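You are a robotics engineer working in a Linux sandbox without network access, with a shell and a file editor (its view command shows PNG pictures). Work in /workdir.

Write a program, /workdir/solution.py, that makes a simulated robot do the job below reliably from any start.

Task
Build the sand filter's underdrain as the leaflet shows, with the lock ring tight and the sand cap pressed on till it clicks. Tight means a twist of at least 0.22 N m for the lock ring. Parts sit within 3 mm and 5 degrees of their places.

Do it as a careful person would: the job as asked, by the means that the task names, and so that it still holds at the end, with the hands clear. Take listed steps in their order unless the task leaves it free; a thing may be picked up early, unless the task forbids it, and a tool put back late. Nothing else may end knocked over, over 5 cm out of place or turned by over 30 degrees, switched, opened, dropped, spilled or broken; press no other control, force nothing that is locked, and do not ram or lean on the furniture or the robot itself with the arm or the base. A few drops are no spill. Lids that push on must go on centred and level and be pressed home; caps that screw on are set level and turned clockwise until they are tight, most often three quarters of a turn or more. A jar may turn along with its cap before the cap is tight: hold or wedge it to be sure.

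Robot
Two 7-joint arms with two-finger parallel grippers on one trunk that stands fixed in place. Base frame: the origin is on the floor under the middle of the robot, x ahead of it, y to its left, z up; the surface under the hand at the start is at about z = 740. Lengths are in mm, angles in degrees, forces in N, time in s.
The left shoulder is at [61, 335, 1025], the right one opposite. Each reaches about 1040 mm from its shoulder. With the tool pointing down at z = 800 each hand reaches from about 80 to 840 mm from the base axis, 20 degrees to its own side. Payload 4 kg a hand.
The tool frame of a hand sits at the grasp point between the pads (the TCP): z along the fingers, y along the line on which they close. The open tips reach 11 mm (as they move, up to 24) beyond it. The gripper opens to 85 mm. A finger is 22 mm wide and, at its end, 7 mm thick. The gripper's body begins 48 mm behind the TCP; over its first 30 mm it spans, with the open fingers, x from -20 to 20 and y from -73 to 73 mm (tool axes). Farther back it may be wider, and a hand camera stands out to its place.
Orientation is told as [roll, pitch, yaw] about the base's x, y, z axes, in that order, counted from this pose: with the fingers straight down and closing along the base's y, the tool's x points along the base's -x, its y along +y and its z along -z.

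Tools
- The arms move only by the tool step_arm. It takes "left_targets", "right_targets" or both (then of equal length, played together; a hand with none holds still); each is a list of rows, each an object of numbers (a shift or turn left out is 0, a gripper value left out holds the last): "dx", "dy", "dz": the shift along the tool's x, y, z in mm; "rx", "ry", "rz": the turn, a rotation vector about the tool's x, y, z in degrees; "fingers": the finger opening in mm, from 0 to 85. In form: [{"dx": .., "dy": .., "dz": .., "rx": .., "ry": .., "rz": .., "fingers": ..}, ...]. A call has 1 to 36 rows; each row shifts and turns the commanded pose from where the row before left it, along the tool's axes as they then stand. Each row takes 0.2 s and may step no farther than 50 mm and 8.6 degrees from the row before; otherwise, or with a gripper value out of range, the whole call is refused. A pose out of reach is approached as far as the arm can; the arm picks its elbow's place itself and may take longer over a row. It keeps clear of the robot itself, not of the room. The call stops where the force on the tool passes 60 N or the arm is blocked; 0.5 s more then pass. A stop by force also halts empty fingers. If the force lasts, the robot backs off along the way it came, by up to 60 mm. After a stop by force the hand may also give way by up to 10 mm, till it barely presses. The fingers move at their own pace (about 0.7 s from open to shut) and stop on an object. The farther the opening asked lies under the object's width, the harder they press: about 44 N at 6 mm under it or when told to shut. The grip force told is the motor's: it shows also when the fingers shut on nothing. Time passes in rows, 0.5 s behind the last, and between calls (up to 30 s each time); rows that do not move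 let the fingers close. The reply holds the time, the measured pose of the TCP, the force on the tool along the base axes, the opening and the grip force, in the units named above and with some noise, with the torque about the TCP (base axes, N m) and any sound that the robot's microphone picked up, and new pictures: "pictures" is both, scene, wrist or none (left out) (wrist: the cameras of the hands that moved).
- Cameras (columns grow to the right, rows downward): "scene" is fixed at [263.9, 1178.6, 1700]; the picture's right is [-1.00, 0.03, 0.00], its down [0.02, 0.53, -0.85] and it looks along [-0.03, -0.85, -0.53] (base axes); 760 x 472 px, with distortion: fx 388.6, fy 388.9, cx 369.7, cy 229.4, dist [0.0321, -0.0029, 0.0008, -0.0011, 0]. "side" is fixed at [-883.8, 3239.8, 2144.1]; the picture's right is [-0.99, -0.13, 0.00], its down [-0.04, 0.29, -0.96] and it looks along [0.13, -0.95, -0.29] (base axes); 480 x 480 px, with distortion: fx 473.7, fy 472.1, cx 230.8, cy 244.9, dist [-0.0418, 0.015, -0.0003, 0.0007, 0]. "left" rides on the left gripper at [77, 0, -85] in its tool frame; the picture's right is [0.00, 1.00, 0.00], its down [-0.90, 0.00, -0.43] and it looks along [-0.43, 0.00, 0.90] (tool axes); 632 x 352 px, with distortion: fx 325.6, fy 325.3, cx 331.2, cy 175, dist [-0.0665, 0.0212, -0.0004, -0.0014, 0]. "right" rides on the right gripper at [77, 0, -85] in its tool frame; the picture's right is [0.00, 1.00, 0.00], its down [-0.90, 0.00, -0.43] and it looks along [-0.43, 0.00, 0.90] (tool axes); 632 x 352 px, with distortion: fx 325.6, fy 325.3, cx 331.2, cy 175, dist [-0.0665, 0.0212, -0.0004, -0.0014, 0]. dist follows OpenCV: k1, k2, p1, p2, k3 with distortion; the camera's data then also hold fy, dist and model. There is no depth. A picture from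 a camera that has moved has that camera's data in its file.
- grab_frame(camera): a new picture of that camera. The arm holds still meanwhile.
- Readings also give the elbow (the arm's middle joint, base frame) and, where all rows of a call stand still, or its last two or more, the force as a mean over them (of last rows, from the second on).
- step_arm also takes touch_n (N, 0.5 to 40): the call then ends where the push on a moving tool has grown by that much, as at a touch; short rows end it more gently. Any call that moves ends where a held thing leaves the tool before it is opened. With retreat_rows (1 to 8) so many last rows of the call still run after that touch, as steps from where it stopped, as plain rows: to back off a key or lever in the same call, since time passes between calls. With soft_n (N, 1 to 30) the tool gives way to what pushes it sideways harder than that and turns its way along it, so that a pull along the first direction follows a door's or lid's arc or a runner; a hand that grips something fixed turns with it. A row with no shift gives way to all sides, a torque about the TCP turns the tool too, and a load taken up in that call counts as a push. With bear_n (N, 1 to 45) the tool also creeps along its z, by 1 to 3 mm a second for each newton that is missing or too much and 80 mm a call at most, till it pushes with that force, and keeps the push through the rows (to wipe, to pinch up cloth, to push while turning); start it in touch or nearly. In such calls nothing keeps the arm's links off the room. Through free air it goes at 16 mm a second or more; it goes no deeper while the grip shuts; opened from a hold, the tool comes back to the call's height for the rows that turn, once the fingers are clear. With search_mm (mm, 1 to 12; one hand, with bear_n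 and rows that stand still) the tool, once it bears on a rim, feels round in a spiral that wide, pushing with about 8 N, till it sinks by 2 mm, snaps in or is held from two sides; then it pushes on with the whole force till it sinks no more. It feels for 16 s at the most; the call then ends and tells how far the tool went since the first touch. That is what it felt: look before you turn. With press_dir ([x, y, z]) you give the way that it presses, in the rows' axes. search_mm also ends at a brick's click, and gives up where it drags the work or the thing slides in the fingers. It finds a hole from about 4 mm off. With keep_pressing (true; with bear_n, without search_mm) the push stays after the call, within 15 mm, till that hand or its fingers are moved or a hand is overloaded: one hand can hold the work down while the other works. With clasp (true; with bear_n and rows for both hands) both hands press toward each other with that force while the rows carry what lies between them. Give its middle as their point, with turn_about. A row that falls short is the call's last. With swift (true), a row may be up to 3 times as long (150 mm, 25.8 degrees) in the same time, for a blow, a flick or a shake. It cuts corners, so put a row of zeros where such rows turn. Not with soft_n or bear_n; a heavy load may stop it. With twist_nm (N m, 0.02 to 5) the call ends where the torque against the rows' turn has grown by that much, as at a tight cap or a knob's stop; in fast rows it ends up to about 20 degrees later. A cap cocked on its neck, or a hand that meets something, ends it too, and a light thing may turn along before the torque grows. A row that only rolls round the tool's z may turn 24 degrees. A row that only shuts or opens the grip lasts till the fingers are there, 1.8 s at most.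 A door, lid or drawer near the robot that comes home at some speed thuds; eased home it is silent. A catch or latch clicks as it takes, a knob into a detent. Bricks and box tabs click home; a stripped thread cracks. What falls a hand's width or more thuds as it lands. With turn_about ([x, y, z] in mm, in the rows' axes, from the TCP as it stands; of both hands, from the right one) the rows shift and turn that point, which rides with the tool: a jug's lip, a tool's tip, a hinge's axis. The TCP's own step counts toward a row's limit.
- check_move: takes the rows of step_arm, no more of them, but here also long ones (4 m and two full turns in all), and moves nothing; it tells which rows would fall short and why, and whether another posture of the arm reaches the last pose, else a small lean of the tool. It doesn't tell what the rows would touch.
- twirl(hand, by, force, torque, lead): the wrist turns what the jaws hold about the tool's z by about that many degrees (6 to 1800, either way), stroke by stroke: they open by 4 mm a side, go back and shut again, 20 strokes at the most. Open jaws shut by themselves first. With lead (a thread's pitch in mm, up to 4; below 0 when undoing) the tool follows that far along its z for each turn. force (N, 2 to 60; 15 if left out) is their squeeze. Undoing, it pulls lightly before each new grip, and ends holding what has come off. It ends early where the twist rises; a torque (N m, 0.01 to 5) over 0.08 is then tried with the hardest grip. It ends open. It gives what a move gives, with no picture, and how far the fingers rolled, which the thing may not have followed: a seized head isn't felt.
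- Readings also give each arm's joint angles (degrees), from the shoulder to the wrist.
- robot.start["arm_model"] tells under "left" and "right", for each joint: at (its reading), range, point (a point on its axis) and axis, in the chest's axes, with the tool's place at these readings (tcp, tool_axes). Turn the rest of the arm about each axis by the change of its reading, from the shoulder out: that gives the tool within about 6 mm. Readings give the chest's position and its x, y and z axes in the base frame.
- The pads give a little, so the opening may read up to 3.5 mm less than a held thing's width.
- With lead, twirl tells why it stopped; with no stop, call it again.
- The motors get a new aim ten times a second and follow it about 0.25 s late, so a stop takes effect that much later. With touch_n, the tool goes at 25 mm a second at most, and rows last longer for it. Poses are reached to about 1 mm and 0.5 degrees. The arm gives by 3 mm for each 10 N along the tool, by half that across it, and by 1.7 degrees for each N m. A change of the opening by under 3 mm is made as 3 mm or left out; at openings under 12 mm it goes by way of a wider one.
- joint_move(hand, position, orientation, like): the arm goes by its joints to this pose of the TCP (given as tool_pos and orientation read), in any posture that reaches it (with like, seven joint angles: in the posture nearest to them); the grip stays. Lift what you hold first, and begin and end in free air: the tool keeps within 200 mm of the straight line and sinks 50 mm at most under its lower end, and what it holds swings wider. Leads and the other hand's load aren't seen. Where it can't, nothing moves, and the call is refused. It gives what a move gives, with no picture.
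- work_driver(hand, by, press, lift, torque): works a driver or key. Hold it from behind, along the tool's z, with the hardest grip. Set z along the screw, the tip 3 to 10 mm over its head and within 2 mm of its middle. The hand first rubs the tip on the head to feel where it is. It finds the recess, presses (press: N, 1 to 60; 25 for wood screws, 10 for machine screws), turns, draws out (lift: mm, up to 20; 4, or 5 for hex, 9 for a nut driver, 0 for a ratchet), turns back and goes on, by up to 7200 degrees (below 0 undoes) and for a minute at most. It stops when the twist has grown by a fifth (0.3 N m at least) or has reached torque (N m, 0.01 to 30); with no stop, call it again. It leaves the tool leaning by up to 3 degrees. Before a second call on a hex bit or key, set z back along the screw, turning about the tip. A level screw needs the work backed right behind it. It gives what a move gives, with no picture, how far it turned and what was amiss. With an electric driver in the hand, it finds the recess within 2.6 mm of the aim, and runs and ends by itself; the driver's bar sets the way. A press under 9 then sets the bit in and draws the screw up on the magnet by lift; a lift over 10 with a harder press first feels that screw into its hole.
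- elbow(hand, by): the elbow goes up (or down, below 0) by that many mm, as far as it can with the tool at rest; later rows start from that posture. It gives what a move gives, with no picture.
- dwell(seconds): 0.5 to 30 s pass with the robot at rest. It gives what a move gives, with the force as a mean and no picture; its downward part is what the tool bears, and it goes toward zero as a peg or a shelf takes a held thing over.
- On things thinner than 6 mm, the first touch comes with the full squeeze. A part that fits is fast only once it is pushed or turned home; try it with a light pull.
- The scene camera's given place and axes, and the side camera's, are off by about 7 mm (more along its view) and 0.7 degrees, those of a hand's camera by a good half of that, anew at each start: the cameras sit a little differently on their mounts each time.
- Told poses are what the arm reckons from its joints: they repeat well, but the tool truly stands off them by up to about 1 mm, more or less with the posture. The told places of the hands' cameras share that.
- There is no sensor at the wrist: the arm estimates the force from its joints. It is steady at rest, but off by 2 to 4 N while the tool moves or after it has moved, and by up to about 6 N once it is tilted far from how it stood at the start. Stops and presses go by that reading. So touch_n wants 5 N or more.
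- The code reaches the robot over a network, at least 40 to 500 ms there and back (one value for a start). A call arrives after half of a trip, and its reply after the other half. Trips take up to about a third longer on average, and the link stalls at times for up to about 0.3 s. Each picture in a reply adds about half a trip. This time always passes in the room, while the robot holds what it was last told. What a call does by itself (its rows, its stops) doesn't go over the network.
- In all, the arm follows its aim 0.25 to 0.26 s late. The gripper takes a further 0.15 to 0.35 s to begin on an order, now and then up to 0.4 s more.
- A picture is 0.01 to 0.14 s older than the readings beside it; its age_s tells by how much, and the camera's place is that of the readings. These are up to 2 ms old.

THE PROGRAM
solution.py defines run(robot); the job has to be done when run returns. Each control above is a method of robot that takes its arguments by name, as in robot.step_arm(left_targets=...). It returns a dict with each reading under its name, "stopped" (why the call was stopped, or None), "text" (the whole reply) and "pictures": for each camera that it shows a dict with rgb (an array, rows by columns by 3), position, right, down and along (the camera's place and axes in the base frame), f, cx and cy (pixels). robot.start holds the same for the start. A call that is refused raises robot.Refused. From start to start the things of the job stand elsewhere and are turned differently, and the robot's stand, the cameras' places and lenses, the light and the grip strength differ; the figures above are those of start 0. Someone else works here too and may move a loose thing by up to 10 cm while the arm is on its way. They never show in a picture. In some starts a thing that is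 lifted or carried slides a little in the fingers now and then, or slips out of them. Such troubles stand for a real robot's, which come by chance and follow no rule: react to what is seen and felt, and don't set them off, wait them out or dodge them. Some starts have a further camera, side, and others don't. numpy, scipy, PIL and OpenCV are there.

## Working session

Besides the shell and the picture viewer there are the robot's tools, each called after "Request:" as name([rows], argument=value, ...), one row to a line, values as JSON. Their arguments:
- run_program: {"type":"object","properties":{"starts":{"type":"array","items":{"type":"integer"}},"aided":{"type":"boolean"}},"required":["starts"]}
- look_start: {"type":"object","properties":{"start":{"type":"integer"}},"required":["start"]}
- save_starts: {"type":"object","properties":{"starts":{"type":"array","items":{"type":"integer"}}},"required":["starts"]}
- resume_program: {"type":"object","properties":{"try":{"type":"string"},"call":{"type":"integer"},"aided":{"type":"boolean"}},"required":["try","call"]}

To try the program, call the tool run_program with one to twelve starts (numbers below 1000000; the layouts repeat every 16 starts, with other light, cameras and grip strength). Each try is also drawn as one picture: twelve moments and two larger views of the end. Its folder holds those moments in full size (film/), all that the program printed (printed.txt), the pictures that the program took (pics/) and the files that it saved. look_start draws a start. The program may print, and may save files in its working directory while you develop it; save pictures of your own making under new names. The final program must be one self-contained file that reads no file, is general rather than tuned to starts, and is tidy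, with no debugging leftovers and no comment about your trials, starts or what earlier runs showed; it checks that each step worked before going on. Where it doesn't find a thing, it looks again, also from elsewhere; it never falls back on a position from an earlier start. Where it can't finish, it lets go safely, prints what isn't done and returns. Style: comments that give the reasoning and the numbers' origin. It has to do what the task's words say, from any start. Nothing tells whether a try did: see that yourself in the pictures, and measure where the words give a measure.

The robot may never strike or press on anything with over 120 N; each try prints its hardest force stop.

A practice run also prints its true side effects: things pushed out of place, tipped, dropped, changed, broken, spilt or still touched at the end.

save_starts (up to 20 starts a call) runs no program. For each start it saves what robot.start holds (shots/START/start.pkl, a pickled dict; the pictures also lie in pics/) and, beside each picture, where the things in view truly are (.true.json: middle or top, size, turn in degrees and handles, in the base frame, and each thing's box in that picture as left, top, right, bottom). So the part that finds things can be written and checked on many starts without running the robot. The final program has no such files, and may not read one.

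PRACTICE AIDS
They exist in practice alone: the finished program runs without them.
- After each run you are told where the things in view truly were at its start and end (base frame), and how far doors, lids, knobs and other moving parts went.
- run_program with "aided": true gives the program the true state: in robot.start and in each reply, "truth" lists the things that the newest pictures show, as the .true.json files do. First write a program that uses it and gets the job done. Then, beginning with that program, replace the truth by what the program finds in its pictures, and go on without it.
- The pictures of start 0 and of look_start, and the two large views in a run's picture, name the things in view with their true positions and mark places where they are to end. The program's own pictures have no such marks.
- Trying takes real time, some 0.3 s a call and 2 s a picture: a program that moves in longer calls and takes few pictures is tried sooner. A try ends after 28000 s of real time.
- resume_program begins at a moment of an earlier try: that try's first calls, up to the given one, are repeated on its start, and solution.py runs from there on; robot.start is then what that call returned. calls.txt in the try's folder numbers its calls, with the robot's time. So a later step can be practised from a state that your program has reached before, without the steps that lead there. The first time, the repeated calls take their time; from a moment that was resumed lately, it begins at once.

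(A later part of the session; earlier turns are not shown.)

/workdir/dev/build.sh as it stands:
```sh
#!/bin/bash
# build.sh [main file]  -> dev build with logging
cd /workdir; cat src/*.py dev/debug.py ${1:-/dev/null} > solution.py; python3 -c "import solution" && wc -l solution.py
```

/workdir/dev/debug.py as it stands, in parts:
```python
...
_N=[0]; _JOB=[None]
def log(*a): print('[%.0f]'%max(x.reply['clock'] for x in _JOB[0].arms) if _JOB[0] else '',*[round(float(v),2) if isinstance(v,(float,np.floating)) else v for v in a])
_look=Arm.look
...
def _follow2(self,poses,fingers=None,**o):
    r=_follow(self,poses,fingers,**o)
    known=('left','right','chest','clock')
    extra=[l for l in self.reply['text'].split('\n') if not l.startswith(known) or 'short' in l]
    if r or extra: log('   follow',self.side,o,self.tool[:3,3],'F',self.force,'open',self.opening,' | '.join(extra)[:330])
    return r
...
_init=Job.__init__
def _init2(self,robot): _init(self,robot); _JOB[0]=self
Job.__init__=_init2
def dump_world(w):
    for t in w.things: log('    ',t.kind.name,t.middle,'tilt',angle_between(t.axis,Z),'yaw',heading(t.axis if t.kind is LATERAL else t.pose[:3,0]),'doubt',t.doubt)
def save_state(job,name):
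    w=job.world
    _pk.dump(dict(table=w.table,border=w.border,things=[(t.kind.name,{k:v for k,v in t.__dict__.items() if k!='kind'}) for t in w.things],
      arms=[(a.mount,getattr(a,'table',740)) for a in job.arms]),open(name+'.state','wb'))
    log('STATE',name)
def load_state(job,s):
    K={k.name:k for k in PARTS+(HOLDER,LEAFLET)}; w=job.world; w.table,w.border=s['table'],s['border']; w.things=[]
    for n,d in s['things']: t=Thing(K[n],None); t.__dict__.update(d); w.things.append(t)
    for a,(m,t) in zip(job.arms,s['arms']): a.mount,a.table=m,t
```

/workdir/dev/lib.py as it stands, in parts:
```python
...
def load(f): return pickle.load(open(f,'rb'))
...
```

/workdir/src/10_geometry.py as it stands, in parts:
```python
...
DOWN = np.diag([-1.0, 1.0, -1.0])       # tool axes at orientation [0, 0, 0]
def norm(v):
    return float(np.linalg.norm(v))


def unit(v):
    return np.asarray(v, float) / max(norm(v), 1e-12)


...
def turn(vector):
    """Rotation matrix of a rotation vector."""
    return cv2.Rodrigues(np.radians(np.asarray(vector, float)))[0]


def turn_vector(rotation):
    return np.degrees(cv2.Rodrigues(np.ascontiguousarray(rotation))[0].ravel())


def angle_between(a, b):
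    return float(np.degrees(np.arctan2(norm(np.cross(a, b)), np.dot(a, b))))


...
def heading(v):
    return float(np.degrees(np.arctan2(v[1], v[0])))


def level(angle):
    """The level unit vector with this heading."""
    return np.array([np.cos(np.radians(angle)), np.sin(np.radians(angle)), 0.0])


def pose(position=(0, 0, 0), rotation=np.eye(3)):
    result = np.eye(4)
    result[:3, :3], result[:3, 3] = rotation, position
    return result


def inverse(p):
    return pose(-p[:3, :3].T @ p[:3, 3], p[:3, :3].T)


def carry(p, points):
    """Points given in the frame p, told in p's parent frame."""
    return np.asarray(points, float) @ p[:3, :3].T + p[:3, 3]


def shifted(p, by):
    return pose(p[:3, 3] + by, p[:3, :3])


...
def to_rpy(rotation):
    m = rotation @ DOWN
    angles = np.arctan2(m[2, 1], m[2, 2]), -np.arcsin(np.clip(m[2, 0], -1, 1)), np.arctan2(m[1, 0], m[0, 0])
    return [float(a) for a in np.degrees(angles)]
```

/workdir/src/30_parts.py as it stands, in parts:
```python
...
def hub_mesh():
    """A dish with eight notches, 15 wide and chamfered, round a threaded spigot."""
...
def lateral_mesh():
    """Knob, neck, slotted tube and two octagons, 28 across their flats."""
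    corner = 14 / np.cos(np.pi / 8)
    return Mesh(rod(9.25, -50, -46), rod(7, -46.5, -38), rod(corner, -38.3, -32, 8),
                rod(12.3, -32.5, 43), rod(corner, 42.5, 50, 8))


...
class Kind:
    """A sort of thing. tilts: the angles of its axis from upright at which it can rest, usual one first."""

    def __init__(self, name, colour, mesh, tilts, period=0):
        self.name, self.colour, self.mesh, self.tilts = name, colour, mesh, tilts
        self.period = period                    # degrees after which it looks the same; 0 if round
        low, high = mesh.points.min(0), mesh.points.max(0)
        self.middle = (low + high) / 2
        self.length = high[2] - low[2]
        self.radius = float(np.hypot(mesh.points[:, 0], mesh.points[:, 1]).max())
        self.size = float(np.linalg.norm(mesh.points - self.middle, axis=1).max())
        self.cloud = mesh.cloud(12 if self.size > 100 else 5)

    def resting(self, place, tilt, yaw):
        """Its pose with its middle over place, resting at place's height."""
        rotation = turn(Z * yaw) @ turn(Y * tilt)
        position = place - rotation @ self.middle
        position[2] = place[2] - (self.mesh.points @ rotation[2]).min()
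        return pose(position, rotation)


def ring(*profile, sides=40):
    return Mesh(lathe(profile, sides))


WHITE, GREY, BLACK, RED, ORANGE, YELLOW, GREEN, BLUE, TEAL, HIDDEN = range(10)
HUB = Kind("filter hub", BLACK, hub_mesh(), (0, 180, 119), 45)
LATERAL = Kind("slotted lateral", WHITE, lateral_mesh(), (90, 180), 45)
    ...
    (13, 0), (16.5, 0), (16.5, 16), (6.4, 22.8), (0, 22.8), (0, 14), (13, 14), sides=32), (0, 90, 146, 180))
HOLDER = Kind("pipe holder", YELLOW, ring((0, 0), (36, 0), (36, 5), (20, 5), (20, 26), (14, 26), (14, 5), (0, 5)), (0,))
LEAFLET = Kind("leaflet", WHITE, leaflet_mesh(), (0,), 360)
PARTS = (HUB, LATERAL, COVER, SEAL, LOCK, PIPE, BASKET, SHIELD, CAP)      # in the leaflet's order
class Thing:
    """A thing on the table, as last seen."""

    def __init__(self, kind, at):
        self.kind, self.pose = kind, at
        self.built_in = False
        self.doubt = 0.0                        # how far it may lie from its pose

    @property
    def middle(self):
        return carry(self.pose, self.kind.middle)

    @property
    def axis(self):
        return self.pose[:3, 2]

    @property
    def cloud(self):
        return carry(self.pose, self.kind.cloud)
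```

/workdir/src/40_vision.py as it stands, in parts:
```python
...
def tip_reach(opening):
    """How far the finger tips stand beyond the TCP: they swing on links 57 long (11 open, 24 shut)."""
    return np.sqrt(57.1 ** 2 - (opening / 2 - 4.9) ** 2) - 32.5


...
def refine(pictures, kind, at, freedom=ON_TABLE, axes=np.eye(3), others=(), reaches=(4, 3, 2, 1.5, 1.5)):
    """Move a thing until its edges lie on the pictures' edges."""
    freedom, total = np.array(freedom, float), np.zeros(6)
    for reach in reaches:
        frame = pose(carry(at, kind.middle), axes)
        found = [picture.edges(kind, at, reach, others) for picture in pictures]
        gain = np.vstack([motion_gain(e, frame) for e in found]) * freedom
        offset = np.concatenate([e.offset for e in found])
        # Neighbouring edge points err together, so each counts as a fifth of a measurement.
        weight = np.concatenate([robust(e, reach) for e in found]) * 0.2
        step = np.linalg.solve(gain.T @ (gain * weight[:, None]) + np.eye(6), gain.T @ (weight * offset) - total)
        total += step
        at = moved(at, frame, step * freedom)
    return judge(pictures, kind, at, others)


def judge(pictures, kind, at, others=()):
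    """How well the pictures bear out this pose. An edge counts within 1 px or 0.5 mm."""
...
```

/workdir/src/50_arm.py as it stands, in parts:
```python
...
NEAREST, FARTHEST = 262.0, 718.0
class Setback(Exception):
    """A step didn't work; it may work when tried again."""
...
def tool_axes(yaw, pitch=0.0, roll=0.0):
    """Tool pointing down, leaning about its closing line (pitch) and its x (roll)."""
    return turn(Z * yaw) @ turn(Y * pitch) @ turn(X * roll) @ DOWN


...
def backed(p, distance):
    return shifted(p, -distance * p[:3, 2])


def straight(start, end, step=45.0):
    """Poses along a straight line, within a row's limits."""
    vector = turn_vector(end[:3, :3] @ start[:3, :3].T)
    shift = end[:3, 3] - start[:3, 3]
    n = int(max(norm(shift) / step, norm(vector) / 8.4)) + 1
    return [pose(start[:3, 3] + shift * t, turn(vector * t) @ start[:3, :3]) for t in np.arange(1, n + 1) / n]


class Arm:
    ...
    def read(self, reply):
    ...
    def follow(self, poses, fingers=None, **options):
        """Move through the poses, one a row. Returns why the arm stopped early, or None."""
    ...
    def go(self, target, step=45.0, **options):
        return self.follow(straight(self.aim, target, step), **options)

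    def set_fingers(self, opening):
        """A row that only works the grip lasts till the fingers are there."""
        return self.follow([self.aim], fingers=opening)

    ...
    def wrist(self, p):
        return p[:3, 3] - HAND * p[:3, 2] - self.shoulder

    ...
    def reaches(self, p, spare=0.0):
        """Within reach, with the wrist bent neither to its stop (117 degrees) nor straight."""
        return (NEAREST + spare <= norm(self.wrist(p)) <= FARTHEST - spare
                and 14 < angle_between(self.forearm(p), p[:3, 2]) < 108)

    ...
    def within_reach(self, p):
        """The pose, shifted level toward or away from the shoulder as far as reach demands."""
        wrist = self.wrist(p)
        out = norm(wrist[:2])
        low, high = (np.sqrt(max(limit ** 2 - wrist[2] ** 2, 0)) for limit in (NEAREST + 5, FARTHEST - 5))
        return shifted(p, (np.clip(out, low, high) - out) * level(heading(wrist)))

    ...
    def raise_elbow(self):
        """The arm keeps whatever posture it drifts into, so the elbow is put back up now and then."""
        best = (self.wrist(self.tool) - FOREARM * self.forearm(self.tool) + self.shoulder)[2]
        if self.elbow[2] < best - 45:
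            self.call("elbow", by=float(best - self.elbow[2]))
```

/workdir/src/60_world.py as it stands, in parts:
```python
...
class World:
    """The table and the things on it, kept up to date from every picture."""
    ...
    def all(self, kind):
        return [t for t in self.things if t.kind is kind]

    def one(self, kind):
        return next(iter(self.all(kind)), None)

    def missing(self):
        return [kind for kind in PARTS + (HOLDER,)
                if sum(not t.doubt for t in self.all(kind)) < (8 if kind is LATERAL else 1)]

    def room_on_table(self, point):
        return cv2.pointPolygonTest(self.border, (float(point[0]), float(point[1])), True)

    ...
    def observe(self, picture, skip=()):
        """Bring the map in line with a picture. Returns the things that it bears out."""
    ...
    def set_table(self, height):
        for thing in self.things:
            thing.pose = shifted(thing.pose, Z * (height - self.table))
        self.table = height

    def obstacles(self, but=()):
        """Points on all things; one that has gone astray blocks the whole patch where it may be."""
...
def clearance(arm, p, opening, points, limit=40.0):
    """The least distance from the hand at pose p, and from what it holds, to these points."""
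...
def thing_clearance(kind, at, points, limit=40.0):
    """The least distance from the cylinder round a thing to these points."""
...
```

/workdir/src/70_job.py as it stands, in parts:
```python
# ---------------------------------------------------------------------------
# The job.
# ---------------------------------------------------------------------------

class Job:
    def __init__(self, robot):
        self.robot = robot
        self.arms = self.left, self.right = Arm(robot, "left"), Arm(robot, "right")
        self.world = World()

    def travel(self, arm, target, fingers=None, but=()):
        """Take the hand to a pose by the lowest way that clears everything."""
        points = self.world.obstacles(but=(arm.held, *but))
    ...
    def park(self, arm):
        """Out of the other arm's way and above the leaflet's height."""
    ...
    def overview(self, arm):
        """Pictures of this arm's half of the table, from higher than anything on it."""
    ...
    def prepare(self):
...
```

```bash
cd /workdir
python3 - <<'EOF'
import pickle
st=pickle.load(open('/workdir/shots/0/start.pkl','rb'))
print(st['arm_model']['left'])
print(st['text'][:1500])
EOF
cat runs/005_start3/printed.txt | head -60 | cut -c1-260; nproc
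```

```text
{'at': [14.02, 19.32, -22.35, 75.44, 7.23, 86.64, 144.38], 'range': [[-175.0, 175.0], [-126.0, 126.0], [-175.0, 175.0], [2.0, 145.0], [-175.0, 175.0], [-117.0, 117.0], [-175.0, 175.0]], 'point': [[60.0, 330.0, -128.4], [61.3, 335.2, 0.0], [130.4, 324.5, 198.5], [194.2, 302.5, 397.9], [359.7, 176.1, 386.4], [445.5, 114.3, 380.2], [445.4, 114.2, 212.7]], 'axis': [[0.0, 0.0, -1.0], [0.2422, 0.9702, 0.0], [0.321, -0.0801, 0.9437], [0.5722, 0.8104, -0.1258], [0.8112, -0.5819, -0.0588], [0.5829, 0.8126, -0.0001], [-0.0002, 0.0, -1.0]], 'slides': [False, False, False, False, False, False, False], 'tcp': [445.3, 114.2, 70.7], 'tool_axes': [[-1.0, 0.0006, 0.0002], [0.0006, 1.0, 0.0], [-0.0002, 0.0, -1.0]]}
clock: 0.0
left_tool_pos: [445.5, 114.2, 1095.5]
left_orientation: [0.0, 0.0, 0.0]
left_force: [0.0, 0.0, 0.0]
left_torque: [0.0, 0.0, 0.0]
left_opening: 85.3
left_finger_force: 0.0
left_joint angles: [14.0, 19.3, -22.3, 75.4, 7.2, 86.6, 144.4]
left_elbow: [194.1, 302.0, 1423.1]
right_tool_pos: [447.8, -308.1, 1067.4]
right_orientation: [0.0, -0.1, 0.0]
right_force: [0.0, 0.0, 0.0]
right_torque: [0.0, 0.0, 0.0]
right_opening: 85.3
right_finger_force: 0.1
right_joint angles: [-48.0, 34.4, -87.4, 88.7, 34.4, 89.6, 140.9]
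right_elbow: [207.0, -510.0, 1376.1]
chest position: [-0.1, 0.0, 1024.9]
chest axes: [[1.0, -0.0002, 0.0], [0.0002, 1.0, 0.0], [0.0, 0.0, 1.0]]
go left [480 200 800] err [ 0.6  0.1 -0.3] [ 0.1 -0.1  0.1] F [1.6, -1.4, -0.4] q [9.7, 37.6, -10.8, 106.2, 11.1, 37.2, 62.8] t 3.3
{} 1 {} [480.7, 200.0, 800.1] [ 0.1 -0.1  0.4] [-0.1, -0.1, 90.0] [1.6, -1.7, -0.6] 4.3
{} 5 {} [480.7, 200.1, 800.0] [ 0.   0.1 -0.1] [-0.1, -0.1, 90.0] [1.5, -1.6, -0.6] 6.0
{'dx': 0.3} 1 {} [480.7, 200.1, 800.0] [0. 0. 0.] [-0.1, -0.1, 90.0] [1.6, -1.6, -0.6] 7.0
{'dx': 0.3} 1 {} [480.7, 198.9, 800.2] [ 0.  -1.2  0.2] [-0.1, -0.1, 90.0] [1.1, -1.3, 0.0] 8.0
{'dx': 0.3} 1 {} [480.6, 199.0, 800.1] [-0.1  0.1 -0.1] [-0.1, -0.1, 90.0] [1.1, -1.3, -0.2] 9.0
{'dx': 0.3} 1 {} [480.6, 199.0, 800.1] [0. 0. 0.] [-0.1, -0.1, 90.0] [1.2, -1.3, 0.0] 10.0
{'dx': 0.3} 1 {} [480.6, 198.2, 800.3] [ 0.  -0.8  0.2] [-0.1, -0.1, 90.0] [1.1, -0.9, -0.2] 11.0
{'dx': -0.3} 4 {} [480.5, 199.0, 800.2] [-0.1  0.8 -0.1] [-0.1, -0.1, 90.0] [1.2, -1.2, -0.4] 12.6
{'dx': -0.3} 4 {} [480.5, 199.0, 800.2] [0. 0. 0.] [-0.1, -0.1, 90.0] [1.2, -1.3, -0.5] 14.2
{'dx': -0.3} 4 {} [480.5, 199.0, 800.2] [0. 0. 0.] [-0.1, -0.1, 90.0] [1.3, -1.2, -0.5] 15.7
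{'dx': 1} 1 {} [480.7, 198.1, 800.3] [ 0.2 -0.9  0.1] [-0.1, -0.1, 90.0] [1.3, -1.1, -0.8] 16.7
{'dx': 1} 1 {} [480.5, 197.1, 800.1] [-0.2 -1.  -0.2] [-0.1, -0.1, 90.0] [1.4, -1.2, -0.7] 17.7
{'dx': 1} 1 {} [480.8, 196.2, 800.0] [ 0.3 -0.9 -0.1] [-0.1, -0.1, 90.0] [1.2, -0.8, -0.8] 18.7
{'dx': 1} 1 {} [479.9, 194.9, 799.9] [-0.9 -1.3 -0.1] [-0.1, -0.1, 89.9] [1.4, -0.2, -0.6] 19.7
{'dz': 0.01} 1 {} [479.9, 194.9, 800.0] [0.  0.  0.1] [-0.1, -0.1, 90.0] [1.4, -0.5, -0.6] 20.7
{'dz': 0.01} 1 {} [479.9, 194.9, 799.9] [ 0.   0.  -0.1] [-0.1, -0.1, 90.0] [1.4, -0.3, -0.6] 21.7
{'dz': 0.01} 1 {} [479.9, 194.9, 799.9] [0. 0. 0.] [-0.1, -0.1, 90.0] [1.3, -0.4, -0.6] 22.7
{'dz': 5} 2 {} [480.7, 195.1, 789.9] [  0.8   0.2 -10. ] [-0.1, -0.1, 89.9] [1.7, -0.7, 0.0] 23.9
{'dz': -5} 2 {} [480.3, 195.4, 799.9] [-0.4  0.3 10. ] [-0.2, -0.1, 90.0] [1.6, -1.3, -1.3] 25.0
{'dz': 5} 2 {} [480.2, 195.5, 789.7] [ -0.1   0.1 -10.2] [-0.1, -0.1, 89.9] [1.4, -1.6, -0.3] 26.2
{'dz': -5} 2 {} [480.5, 195.2, 800.0] [ 0.3 -0.3 10.3] [-0.1, -0.1, 90.0] [0.3, -0.5, -0.9] 27.4
{'dz': 5} 2 {} [480.9, 195.2, 790.2] [ 0.4  0.  -9.8] [-0.1, -0.1, 89.9] [0.7, -1.3, 0.3] 28.6
{'dz': -5} 2 {} [480.3, 195.3, 800.2] [-0.6  0.1 10. ] [-0.2, -0.1, 90.0] [-0.4, -0.9, -1.1] 29.8
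{'dy': 40} 2 {} [400.3, 194.9, 800.1] [-80.   -0.4  -0.1] [-0.4, -0.1, 89.9] [1.0, -0.8, -1.6] 31.0
{'dy': -40} 2 {} [480.3, 195.5, 799.7] [80.   0.6 -0.4] [0.1, -0.1, 90.0] [0.9, -0.6, 0.3] 32.2
{'dy': 40} 2 {} [399.9, 194.9, 799.9] [-80.4  -0.6   0.2] [-0.4, -0.1, 89.9] [0.9, -1.1, -0.1] 33.4
{'dy': -40} 2 {} [480.3, 195.4, 799.4] [80.4  0.5 -0.5] [0.2, -0.1, 90.0] [1.6, -0.5, -0.5] 34.6
STOP stopped in row 14 (left hand): the force on the tool changed by as much as was asked; the commanded pose now lies on the row's line, as far along as the tool got
{'dz': 3} 20 {'touch_n': 6} [479.8, 195.0, 764.0] [ -0.5  -0.4 -35.4] [-0.1, -0.1, 90.0] [0.2, -0.6, -0.2] 38.2
clock: 38.2
left_tool_pos: [479.8, 195.0, 764.0]
left_orientation: [-0.1, -0.1, 90.0]
left_force: [0.2, -0.6, -0.2]
left_torque: [0.32, 0.2, -0.03]
left_opening: 0.0
left_finger_force: 19.6
left_joint angles: [11.0, 41.8, -9.9, 107.2, 12.7, 32.0, 60.8]
left_elbow: [336.1, 282.1, 1338.9]
right_tool_pos: [529.4, -120.6, 1014.7]
right_orientation: [-0.1, 0.1, 0.1]
right_force: [0.8, 0.2, -0.2]
right_torque: [-0.09, 0.04, 0.07]
right_opening: 85.2
right_finger_force: 0.1
right_joint angles: [5.0, 33.7, -34.6, 71.8, 18.7, 80.1, 141.9]
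right_elbow: [289.9, -316.9, 1377.0]
left joints allow a turn about the tool's z of: [160.0, -310.0]
chest position: [0.0, 0.1, 1024.6]
chest axes: [[1.0, 0.0, 0.0], [0.0, 1.0, 0.0], [0.0, 0.0, 1.0]]
stopped in row 14 (left hand): the force on the tool changed by as much as was asked; the commanded pose now lies on the row's line, as far along as the tool got
{} 3 {} [480.1, 195.0, 764.0] [0.3 0.  0. ] [-0.1, -0.1, 90.0] [0.6, -0.6, -0.9] 39.6
{'dz': -5} 1 {} [480.6, 195.1, 769.7] [0.5 0.1 5.7] [-0.1, -0.1, 90.0] [0.7, -1.1, -1.3] 40.6
STOP stopped in row 7 (left hand): the force on the tool changed by as much as was asked; the commanded pose now lies on the row's line, as far along as the tool got
{'dz': 1} 10 {'touch_n': 5} [480.8, 194.9, 764.1] [ 0.2 -0.2 -5.6] [-0.1, -0.1, 90.0] [0.5, -1.5, -0.8] 42.8
{} 3 {} [480.8, 194.9, 764.1] [0. 0. 0.] [-0.1, -0.1, 90.0] [0.4, -1.6, -0.9] 44.2
{'dz': 1} 1 {} [480.8, 194.9, 764.1] [0. 0. 0.] [-0.1, 0.0, 90.0] [-0.1, -1.5, 1.6] 45.2
{'dz': 1} 1 {} [480.8, 194.9, 764.1] [0. 0. 0.] [-0.1, 0.0, 90.0] [-0.7, -1.1, 3.8] 46.2
{'dz': 1} 1 {} [480.8, 194.9, 764.1] [0. 0. 0.] [-0.1, 0.0, 90.0] [-1.1, -0.9, 5.9] 47.1
{'dz': -10} 1 {} [479.7, 195.4, 771.5] [-1.1  0.5  7.4] [-0.1, -0.1, 90.0] [1.0, -1.4, -1.2] 48.1
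2
```

```bash
cd /workdir && python3 - <<'EOF'
import re
def sub(f,a,b,n=1):
    s=open(f).read(); assert s.count(a)>=1,(f,a); open(f,'w').write(s.replace(a,b) if n==0 else s.replace(a,b,n))
sub('src/50_arm.py','''    """Tool pointing down, leaning about its closing line (pitch) and its x (roll)."""
    return turn(Z * yaw) @ turn(Y * pitch) @ turn(X * roll) @ DOWN''','''    """Tool pointing down, then leaning about its x (roll) and about its closing line (pitch)."""
    return turn(Z * yaw) @ turn(X * roll) @ turn(Y * pitch) @ DOWN''')
sub('src/30_parts.py','''    """A sort of thing. tilts: the angles of its axis from upright at which it can rest, usual one first."""

    def __init__(self, name, colour, mesh, tilts, period=0):
        self.name, self.colour, self.mesh, self.tilts = name, colour, mesh, tilts
''','''    """A sort of thing.

    tilts: the angles of its axis from upright at which it can rest, the usual one first.
    width, tips: its width between the pads, and how far down it the finger tips go.
    seat: its height over the table when it is built in."""

    def __init__(self, name, colour, mesh, tilts, period=0, width=0.0, tips=0.0, seat=0.0):
        self.name, self.colour, self.mesh, self.tilts = name, colour, mesh, tilts
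        self.width, self.tips, self.seat = width, tips, seat
''')
s=open('src/30_parts.py').read()
a=s.index('HUB = Kind('); b=s.index('HOLDER = Kind(')
s=s[:a]+'''HUB = Kind("filter hub", BLACK, hub_mesh(), (0, 180, 119), 45, width=32.5, tips=36)
LATERAL = Kind("slotted lateral", WHITE, lateral_mesh(), (90, 180), 45, width=24.6)
COVER = Kind("hub cover", GREY, ring(
    (17.5, 0), (44.3, 0), (44.3, 3.2), (25.8, 5.5), (25.8, 13.5), (17.5, 13.5)),
    (0, 180), width=51.6, tips=6.3, seat=24.3)
SEAL = Kind("sealing ring", RED, ring((17.5, 0), (25, 0), (25, 7.5), (17.5, 7.5)),
            (0, 90), width=50, tips=1.5, seat=37.8)
LOCK = Kind("lock ring", BLUE, ring((17.4, 0), (27.8, 0), (27.8, 16), (17.4, 16)),
            (0, 90), width=55.6, tips=3, seat=45.3)
PIPE = Kind("standpipe", WHITE, ring(
    (10, 0), (12.5, 0), (12.5, 113), (16.3, 113), (16.3, 116), (12.5, 116), (12.5, 175), (10, 175), sides=32),
    (0, 88, 180), width=25, tips=143, seat=4)
BASKET = Kind("diffuser basket", BLACK, ring(
    (13.3, 0), (19, 0), (19, 3), (27.5, 22), (28.6, 22), (28.6, 32), (25.2, 32), (25.2, 22), (16.5, 3), (13.3, 3)),
    (0, 180, 66, 90), width=57.2, tips=16, seat=120)
SHIELD = Kind("diffuser shield", GREEN, ring((13.2, 0), (29, 0), (29, 2), (17.7, 4), (17.7, 12), (13.2, 12)),
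              (0, 180), width=35.4, tips=4.8, seat=152)
CAP = Kind("sand cap", ORANGE, ring(
    (13, 0), (16.5, 0), (16.5, 16), (6.4, 22.8), (0, 22.8), (0, 14), (13, 14), sides=32),
    (0, 90, 146, 180), width=33, tips=3, seat=165)
'''+s[b:]
s=s.replace('''    @property
    def cloud(self):
        return carry(self.pose, self.kind.cloud)
''','''    @property
    def cloud(self):
        return carry(self.pose, self.kind.cloud)

    @property
    def tilt(self):
        return angle_between(self.axis, Z)
''')
open('src/30_parts.py','w').write(s)
sub('src/40_vision.py','''    freedom, total = np.array(freedom, float), np.zeros(6)
''','''    freedom, total = np.array(freedom, float), np.zeros(6)
    if not kind.period:                         # a round thing's turn about its axis doesn't show
        freedom[3:] *= np.abs(at[:3, 2] @ axes) < 0.97
''')
sub('src/50_arm.py','''    def set_fingers(self, opening):''','''    def nudge(self, shift, **options):
        """Shift the commanded pose, so that a correction made before is kept."""
        return self.go(shifted(self.aim, shift), **options)

    def settle(self, target, tolerance=0.35):
        """The joints stick by about 0.5 mm but read finely, so what is left over is moved again."""
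        self.go(target)
        for _ in range(3):
            error = target[:3, 3] - self.tool[:3, 3]
            log('     settle', error) #D
            if norm(error[:2]) < tolerance:
                break
            self.nudge(0.8 * error)

    def set_fingers(self, opening):''')
EOF
cat > src/65_grasps.py <<'EOF'
# ---------------------------------------------------------------------------
# Where the fingers can take a thing.
# ---------------------------------------------------------------------------

Grasp = namedtuple("Grasp", "cost arm tool opening")
LEANS = (0, 8, -8, 16, -16, 24, -24, 32, -32)


def standing_grasps(thing):
    """Tool poses round a thing that stands, each with its lean."""
    kind = thing.kind
    for pitch in LEANS:
        for yaw in range(0, 360, 15):
            axes = tool_axes(yaw, pitch)
            # A leaning pad hangs lowest at one corner, so it meets the thing 5 mm from that corner.
            tip = (-6 * np.sign(round(axes[2, 0], 3)), 0, tip_reach(kind.width - 3))
            point = carry(thing.pose, Z * kind.tips) + Z * 5 * abs(axes[2, 0])
            yield abs(pitch), pose(point - axes @ tip, axes)


def lying_grasps(thing, table):
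    """Tool poses across a thing that lies. The only one without a lean has the camera over the end at z = 0."""
    width = thing.kind.width
    corners = np.array([(x, side * (w / 2 + 7), tip_reach(w)) for x in (-11, 11) for side in (-1, 1) for w in (width, width + 16)])
    for reverse in (0, 180):
        for pitch in LEANS:
            for roll in (0, 7, -7, 14, -14):
                axes = tool_axes(heading(thing.axis) + reverse, pitch, roll)
                # The tips pass the axis by 11 mm if that keeps them 2 mm over the table, and by 4 at the least.
                tool = pose(thing.middle - axes[:, 2] * (tip_reach(width) - 11), axes)
                short = max(table + 2 - carry(tool, corners)[:, 2].min(), 0) / -axes[2, 2]
                if short < 7:
                    yield np.hypot(pitch, roll) + reverse / 180, backed(tool, short)


def grasps(thing, table):
    return standing_grasps(thing) if thing.tilt < 20 else lying_grasps(thing, table)


def viewpoint(tool):
    """Back from a grasp and to the side, so that the thing shows near the picture's middle."""
    return tool @ pose((-20, 0, -70))


EOF
python3 - <<'EOF'
s=open('/workdir/src/70_job.py').read()
s=s.replace('''# The job.
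''','''# Moving about, finding things, picking them up and setting them down.
''').replace('class Job:','class Hands:\n    """Both arms, of which one works at a time."""\n')
s=s.replace('''        self.world = World()
''','''        self.world = World()
        self.working = None
''')
s=s.rstrip()+'''

    def use(self, arm):
        if self.working not in (None, arm):
            self.park(self.working)
        self.working = arm
        self.world.set_table(arm.table)
        return arm

    def look(self, arm):
        picture = arm.look()
        self.world.observe(picture, skip=[arm.held])
        return picture

    def best_grasp(self, thing, arms=None, max_lean=90):
        """The most upright grasp that is in reach and clear of the other things, or None."""
        points = self.world.obstacles(but=[thing])
        points = points[np.linalg.norm(points[:, :2] - thing.middle[:2], axis=1) < 330]
        best = None
        for lean, tool in grasps(thing, self.world.table):
            for arm in (arms or self.arms) if lean <= max_lean else ():
                twist = abs(arm.twist(tool))
                if twist > 160 or not (arm.reaches(tool) and arm.reaches(viewpoint(tool))):
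                    continue
                cost = 2 * lean + 0.02 * twist + 0.2 * max(twist - 120, 0) + 6 * (arm is not self.working)
                for play in (16, 8):            # how much wider than the thing the fingers come down
                    if best is None or cost < best.cost:
                        opening = thing.kind.width + play
                        gap = min(clearance(arm, p, opening, points) for p in (tool, backed(tool, 35), viewpoint(tool)))
                        total = cost + (16 - play) + 3 * max(12 - gap, 0)
                        if gap > 2 and (best is None or total < best.cost):
                            best = Grasp(total, arm, tool, opening)
        return best

    def pick(self, thing, grasp):
        arm, kind = self.use(grasp.arm), thing.kind
        planned, relative = thing.pose, inverse(thing.pose) @ grasp.tool
        log('PICK', kind.name, thing.middle, arm.side, 'cost', grasp.cost, 'rpy', np.round(to_rpy(grasp.tool[:3, :3])), 'twist', arm.twist(grasp.tool)) #D
        self.travel(arm, viewpoint(grasp.tool), fingers=grasp.opening)
        arm.raise_elbow()
        pictures = [self.look(arm)]
        change = inverse(planned) @ thing.pose
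        if thing.doubt or norm(change[:3, 3]) > 10 or norm(turn_vector(change[:3, :3])) > 10:
            raise Setback("the %s isn't where it was" % kind.name)
        tool = thing.pose @ relative
        if arm.follow(straight(arm.aim, backed(tool, 45)) + straight(backed(tool, 45), tool, 15), touch_n=8):
            raise Setback("the fingers met something on their way round the %s" % kind.name)
        # It may have been moved while the hand came down; two views also tell how high it lies.
        pictures.append(arm.look())
        others = self.world.others(thing)
        fit = judge(pictures[1:], kind, refine(pictures, kind, thing.pose, (3, 3, 1.5, 0, 0, 3), others=others).pose, others)
        log('   at grasp', fit.support, fit.share, 'shift', fit.pose[:3, 3] - thing.pose[:3, 3], 'in tool', (inverse(arm.tool) @ fit.pose)[:3, 3], 'q', arm.joints) #D
        if fit.support < 0.55 or norm(fit.pose[:3, 3] - thing.pose[:3, 3]) > 3:
            raise Setback("the %s isn't between the fingers" % kind.name)
        arm.set_fingers(kind.width - 10)
        log('   closed', arm.opening, arm.reply[arm.side + '_finger_force'], arm.force) #D
        if not kind.width - 6 < arm.opening < kind.width + 2:
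            raise Setback("the fingers didn't close on the %s" % kind.name)
        picture = arm.look()
        thing.pose = refine([picture], kind, fit.pose, (3, 3, 0, 0, 0, 3), others=others).pose
        arm.held, arm.grip = thing, inverse(arm.tool) @ thing.pose
        self.check_grip(arm, picture)
        self.expect(arm.nudge(Z * 25))
        return arm

    @staticmethod
    def expect(stop):
        if stop:
            raise Setback(stop)

    def check_grip(self, arm, picture):
        thing, axes = arm.held, arm.tool[:3, :3]
        fit = refine([picture], thing.kind, thing.pose, (4, 2, 4, 2, 6, 2), axes)
        d = inverse(arm.tool) @ fit.pose @ inverse(arm.grip) #D
        log('   grip', arm.grip[:3, 3], 'support', judge([picture], thing.kind, thing.pose).support, 'free', fit.support, fit.share, (carry(fit.pose, thing.kind.middle) - thing.middle) @ axes, turn_vector(d[:3, :3]), arm.opening) #D

    def lower(self, arm, depth, touch=7):
        """Go down until the load is taken or depth is passed. Returns how far the tool got."""
        start = arm.tool[2, 3]
        stop = arm.nudge(-Z * depth, step=4, touch_n=touch)
        if stop and "changed by as much" not in stop:
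            raise Setback(stop)
        return start - arm.tool[2, 3]

    def let_go(self, arm):
        thing, arm.held = arm.held, None
        arm.set_fingers(thing.kind.width + 14)
        self.expect(arm.follow(straight(arm.aim, backed(arm.aim, 45), 15)
                               + straight(backed(arm.aim, 45), arm.within_reach(viewpoint(arm.aim)))))

    def set_down(self, arm, at):
        thing = arm.held
        self.travel(arm, shifted(at, Z * 25) @ inverse(arm.grip))
        self.check_grip(arm, self.look(arm))
        if thing_clearance(thing.kind, at, self.world.obstacles(but=[thing])) < 4:
            raise Setback("the place for the %s is taken" % thing.kind.name)
        got = self.lower(arm, 30)
        log('   set down', got, thing.pose[:3, 3], 'wanted', at[:3, 3]) #D
        thing.pose = shifted(thing.pose, Z * (at[2, 3] - thing.pose[2, 3]))
        self.let_go(arm)
        self.look(arm)

    def search(self):
        """Look for what is missing: first round where it was last seen, then over the whole table."""
        for thing in [t for t in self.world.things if t.doubt]:
            arm = self.use(min(self.arms, key=lambda a: abs(norm((thing.middle - a.shoulder)[:2]) - 450) + 150 * (a is not self.working)))
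            toward = heading(thing.middle - arm.shoulder)
            for twist, pitch in ((100, 0), (-100, 0), (0, -15)):
                if thing.doubt:
                    axes = tool_axes(toward + 180 - twist, pitch)
                    place = np.append(thing.middle[:2], self.world.table + 300) + 70 * axes[:, 0]
                    self.travel(arm, arm.within_reach(pose(place, axes)), fingers=85)
                    self.look(arm)
        for arm in self.arms:
            if self.world.missing():
                for picture in self.overview(self.use(arm)):
                    self.world.observe(picture)
        if self.world.missing():
            raise Setback("not found: " + ", ".join(kind.name for kind in self.world.missing()))


'''
open('/workdir/src/70_hands.py','w').write(s)
import os; os.remove('/workdir/src/70_job.py')
EOF
cat > src/80_job.py <<'EOF'
# ---------------------------------------------------------------------------
# The job.
# ---------------------------------------------------------------------------

STAR = 134.0                                    # from the hub's axis to the laterals' ends


def slots(hub):
    """The laterals' poses round a hub: knob inside the wall, collar outside, lying on the table."""
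    return [hub @ pose(level(a) * (STAR - 50) + Z * 14, turn(Z * a) @ turn(Y * 90)) for a in range(0, 360, 45)]


def slot_tool(slot):
    """The tool pose that holds a lateral in a slot, with the camera over the hub."""
    return pose(slot[:3, 3] + Z * (tip_reach(LATERAL.width) - 11), tool_axes(heading(slot[:3, 2])))


class Job(Hands):
    def __init__(self, robot):
        super().__init__(robot)
        self.site = None                        # the hub's pose for the building

    def loose(self, *kinds):
        return [t for t in self.world.things if not t.built_in and t.kind in (kinds or PARTS)]

    def in_star(self, thing, centre):
        """In the way of a lateral or, if it is tall, of the hand that brings one."""
        spare = 45 if thing.cloud[:, 2].max() > self.world.table + 40 else 12
        return np.linalg.norm(thing.cloud[:, :2] - centre[:2], axis=1).min() < STAR + spare

    def choose_site(self):
        """A place that both hands reach, with room for the laterals and the fewest things to be cleared off it."""
        world, hub = self.world, self.world.one(HUB)
        fixed = [t for t in world.things if t.kind not in PARTS]
        places = [np.array([x, y, world.table]) for x in range(380, 640, 10) for y in range(-200, 201, 10)]
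        best = np.inf, None
        for place in places:
            # The highest that a hand gets is over the pipe's top, or holding the pipe over the hub.
            top = pose(place + Z * 270, DOWN)
            short = max(STAR + 10 - world.room_on_table(place), *(norm(arm.wrist(top)) - FARTHEST + 15 for arm in self.arms))
            if short > 40 or any(self.in_star(t, place) for t in fixed):
                continue
            cost = max(short, 0) + norm(place - hub.pose[:3, 3]) / 1000 + abs(place[0] - 500) / 500 + abs(place[1]) / 500
            for thing in self.loose():
                if thing is not hub and self.in_star(thing, place):
                    under_hub = thing_clearance(HUB, pose(place), thing.cloud) < 15
                    cost += 2 if thing.kind is PIPE else 0.3 if thing.kind is LATERAL and not under_hub else 1
            if cost < best[0]:
                best = cost, place
        if best[1] is None:
            raise Setback("there is no room to build")
        # The last joint can't turn the camera toward the elbow, so no notch should point straight away from it.
        self.site = min((pose(best[1], turn(Z * yaw)) for yaw in range(0, 45, 3)),
                        key=lambda site: max(abs(self.left.twist(slot_tool(slot))) for slot in slots(site)))
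        log('SITE', best[0], self.site[:3, 3], heading(self.site[:3, 0]), [round(self.left.twist(slot_tool(s))) for s in slots(self.site)]) #D

    def can_put(self, arm, thing, grip, at, points, gap):
        tool = at @ inverse(grip)
        return (arm.reaches(tool, 10) and arm.reaches(viewpoint(tool)) and abs(arm.twist(tool)) < 150
                and thing_clearance(thing.kind, at, points) >= gap
                and clearance(arm, tool, thing.kind.width + 14, points) >= gap / 2)

    def free_spot(self, arm, thing, grip):
        """The nearest pose off the site where a thing can be set down, and taken again from straight above."""
        world, points = self.world, self.world.obstacles(but=[thing])
        places = [np.array([x, y, world.table]) for x in range(300, 801, 20) for y in range(-600, 601, 20)]
        places = [p for p in places if world.room_on_table(p) > thing.kind.size + 10 and norm(p - self.site[:3, 3]) > STAR]
        places.sort(key=lambda p: norm(p - thing.middle))
        yaw = heading(thing.axis if thing.tilt > 20 else thing.pose[:3, 0])
        for gap in (35, 20, 10):
            for place in places:
                near = points[np.abs(points[:, :2] - place[:2]).max(1) < 300]
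                if np.linalg.norm(near[:, :2] - place[:2], axis=1).min(initial=300) < thing.kind.radius + gap:
                    continue
                for spin in (0, 30, -30, 60, -60, 90, -90, 135, -135, 180):
                    there = Thing(thing.kind, thing.kind.resting(place, thing.kind.tilts[0], yaw + spin))
                    again = next(grasps(there, world.table))[1]
                    if (not self.in_star(there, self.site[:3, 3] + unit(place - self.site[:3, 3]) * 15)
                            and self.can_put(arm, thing, grip, there.pose, near, gap)
                            and arm.reaches(again, 25) and (thing.tilt < 20 or abs(arm.twist(again)) < 140)):
                        return there.pose
        raise Setback("there is no room to set the %s down" % thing.kind.name)

    def any_grasp(self, thing):
        grasp = self.best_grasp(thing)
        if grasp is None:
            raise Setback("the fingers can't get at the %s" % thing.kind.name)
        return grasp

    def relocate(self, thing):
        arm = self.pick(thing, self.any_grasp(thing))
        log('RELOCATE') #D
        self.set_down(arm, self.free_spot(arm, thing, arm.grip))

    def place_hub(self):
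        hub = self.world.one(HUB)
        if self.site is None:
            self.choose_site()
        for thing in self.loose():
            if thing is not hub and self.in_star(thing, self.site[:3, 3]):
                if thing.kind is not LATERAL or thing_clearance(HUB, self.site, thing.cloud) < 12:
                    return self.relocate(thing)
        arm = self.pick(hub, self.any_grasp(hub))
        points = self.world.obstacles(but=[hub])
        poses = sorted((self.site @ pose(rotation=turn(Z * a)) for a in range(0, 360, 45)),
                       key=lambda p: norm(turn_vector(p[:3, :3] @ hub.pose[:3, :3].T)))
        poses = [p for p in poses if self.can_put(arm, hub, arm.grip, p, points, 8)]
        self.set_down(arm, poses[0] if poses else self.free_spot(arm, hub, arm.grip))
        hub.built_in = bool(poses) and not hub.doubt and norm(hub.pose[:3, 3] - self.site[:3, 3]) < 10

    def find_hub(self, pictures):
        """Refit the hub, and with it all that is built in."""
        hub = self.world.one(HUB)
        fit = refine(pictures, HUB, hub.pose, others=self.world.others(hub))
        log('   hub', fit.support, fit.share, fit.pose[:3, 3], 'moved', fit.pose[:3, 3] - hub.pose[:3, 3], heading((inverse(hub.pose) @ fit.pose)[:3, 0])) #D
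        if fit.support < 0.5:
            raise Setback("the hub isn't where it was")
        change = fit.pose @ inverse(hub.pose)
        for thing in self.world.things:
            if thing.built_in:
                thing.pose = change @ thing.pose
        return hub

    def add_lateral(self):
        world, hub = self.world, self.world.one(HUB)
        free = [n for n, slot in enumerate(slots(hub.pose))
                if not any(t.built_in and norm(t.middle - slot[:3, 3]) < 20 for t in world.all(LATERAL))]

        def blockers(n):
            slot = slots(hub.pose)[n]
            return [t for t in self.loose() if thing_clearance(LATERAL, slot, t.cloud) < 6
                    or clearance(self.left, slot_tool(slot), LATERAL.width + 14, t.cloud) < 6]

        options = []
        for lateral in self.loose(LATERAL):
            for arm in self.arms:
                grasp = self.best_grasp(lateral, [arm], max_lean=0)
                for n in free if grasp else ():
                    tool = slot_tool(slots(hub.pose)[n])
                    if arm.reaches(viewpoint(tool)) and abs(arm.twist(tool)) < 168 and blockers(n) in ([], [lateral]):
                        cost = (grasp.cost + abs(arm.twist(tool) - arm.twist(grasp.tool)) / 60
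                                - 30 * self.in_star(lateral, hub.middle))
                        options.append((cost, lateral, grasp, n))
        if not options:
            in_the_way = [t for n in free for t in blockers(n)]
            return self.relocate((in_the_way + self.loose(LATERAL))[0])
        _, lateral, grasp, n = min(options, key=lambda option: option[0])
        arm = self.pick(lateral, grasp)
        log('INSERT', n, 'twist', arm.twist(slot_tool(slots(hub.pose)[n]))) #D
        self.travel(arm, shifted(slot_tool(slots(hub.pose)[n]), Z * 40))
        picture = arm.look()
        self.check_grip(arm, picture)
        slot = slots(self.find_hub([picture]).pose)[n]
        tool, out = slot @ inverse(arm.grip), slot[:3, 2]
        # The collar passes the wall first, 1.5 mm out; then it is moved in, so that the knob clears the wall too.
        arm.settle(shifted(tool, Z * 26 + out * 1.5))
        down = shifted(arm.aim, -Z * 9)
        stop = arm.follow(straight(arm.aim, down, 4) + [shifted(down, out * -1.7)] * 2, touch_n=7)
        log('   mid', stop, (lateral.middle - slot[:3, 3]) @ slot[:3, :3]) #D
        if not stop:
            self.lower(arm, 22)
        log('   down', (lateral.middle - slot[:3, 3]) @ slot[:3, :3], arm.force, arm.joints) #D
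        if lateral.middle[2] > slot[2, 3] + 3:
            raise Setback("a lateral didn't go into its notch")
        lateral.built_in = True
        self.let_go(arm)
        picture = arm.look()
        slot = slots(self.find_hub([picture]).pose)[n]
        fit = refine([picture], LATERAL, slot, others=world.others(lateral))
        log('   seated', fit.support, fit.share, (fit.pose[:3, 3] - slot[:3, 3]) @ slot[:3, :3], angle_between(fit.pose[:3, 2], slot[:3, 2])) #D
        lateral.pose = fit.pose

    def thread_on(self, thing):
        """Bring a part over the spigot or the pipe and lower it as far as it goes."""
        world, kind = self.world, thing.kind
        grasp = self.best_grasp(thing, max_lean=0)
        if grasp is None:
            return self.relocate(thing)
        arm = self.pick(thing, grasp)
        post = world.one(PIPE if world.one(PIPE).built_in else HUB)
        top = carry(post.pose, Z * post.kind.length)
        now = arm.twist(arm.tool)
        axes = min((tool_axes(yaw) for yaw in range(0, 360, 10)),
                   key=lambda r: abs(arm.twist(pose(top, r)) - np.clip(now, -100, 100)))
        over = pose(top - axes @ arm.grip[:3, 3], axes)
        log('THREAD', kind.name, top) #D
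        self.travel(arm, over @ pose((-kind.radius - 18, 0, -22)))
        picture = arm.look()
        self.check_grip(arm, picture)
        if post.kind is HUB:
            self.find_hub([picture])
        else:
            fit = refine([picture], PIPE, post.pose, (5, 5, 0, 1, 1, 0), others=world.others(post))
            log('   pipe', fit.support, fit.share, fit.pose[:3, 3] - world.one(HUB).pose[:3, 3], fit.pose[:3, 2] * 175) #D
            post.pose = fit.pose
        top = carry(post.pose, Z * post.kind.length)
        arm.settle(pose(top + Z * 5 - axes @ arm.grip[:3, 3], axes))
        self.lower(arm, thing.pose[2, 3] - world.table - kind.seat + 5)
        log('   lowered', thing.pose[:3, 3] - (*top[:2], world.table), 'seat', kind.seat, arm.force) #D
        return arm

    def add_part(self, thing):
        arm = self.thread_on(thing)
        if arm is not None:
            thing.built_in = True
            self.let_go(arm)
            arm.look()

    def next_step(self):
        if self.world.missing():
            return self.search()
        if self.loose(HUB):
            return self.place_hub()
        if self.loose(LATERAL):
            return self.add_lateral()
        return self.add_part(min(self.loose(), key=lambda t: PARTS.index(t.kind)))

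    def recover(self):
        arm = self.working
        if arm.held is not None:
            raise RuntimeError("holding")
        arm.go(backed(arm.aim, 60))
        self.look(arm)

    def build(self, until=None):
        setbacks = 0
        while self.loose(*until) and setbacks < 5:
            try:
                self.next_step()
            except Setback as why:
                log('SETBACK', why) #D
                setbacks += 1
                self.recover()


EOF
python3 - <<'EOF'
s=open('/workdir/dev/debug.py').read()
s=s.replace("known=('left','right','chest','clock')","known=('left','right','chest','clock','stopped in')")
s=s.replace("    if r or extra: log(","    if r and 'changed by as much' not in r: extra.append(r)\n    if extra: log(")
s=s.replace("def save_state(job,name):\n    w=job.world","def save_state(job,name):\n    w=job.world; extra={k:v for k,v in job.__dict__.items() if k not in ('robot','arms','left','right','world','working')}")
s=s.replace("arms=[(a.mount,getattr(a,'table',740)) for a in job.arms])","extra=extra,working=job.working and job.working.side,n=_N[0],arms=[(a.mount,getattr(a,'table',740),a.aim,a.grip,w.things.index(a.held) if a.held else None) for a in job.arms])")
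s=s.replace("    log('STATE',name)","    log('STATE',name,'calls',_C[0])")
s=s.replace("    for a,(m,t) in zip(job.arms,s['arms']): a.mount,a.table=m,t","    for a,(m,t,aim,g,h) in zip(job.arms,s['arms']): a.mount,a.table,a.aim,a.grip,a.held=m,t,aim,g,None if h is None else w.things[h]\n    job.__dict__.update(s['extra']); job.working=s['working'] and getattr(job,s['working']); _N[0]=s['n']")
s=s.replace("def _init2(self,robot): _init(self,robot); _JOB[0]=self","""_C=[0]
class _Count:
    def __init__(s,r): s.r=r
    def __getattr__(s,k):
        v=getattr(s.r,k)
        if k in('start','Refused'): return v
        def f(*a,**b):
            _C[0]+=1; return v(*a,**b)
        return f
def _init2(self,robot): _init(self,_Count(robot)); _JOB[0]=self""")
s=s.replace("def log(*a): print(","_LOG=open('log.txt','w',buffering=1) if __name__!='solution' or True else None\ndef log(*a): print(").replace("else v for v in a])","else v for v in a],file=_LOG)",1)
open('/workdir/dev/debug.py','w').write(s)
EOF
cat > dev/m_a.py <<'EOF'
def run(robot):
    import traceback
    j=Job(robot)
    try:
        j.prepare(); dump_world(j.world); save_state(j,'prep')
        j.build((HUB,LATERAL)); save_state(j,'lat')
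        j.build((COVER,SEAL)); save_state(j,'seal')
    except Exception: print(traceback.format_exc()[-900:]); log(traceback.format_exc())
EOF
sed -i 's#python3 -c "import solution"#python3 -c "import solution" \&\& rm -f log.txt#' dev/build.sh; dev/build.sh dev/m_a.py
```

```text
1556 solution.py
```

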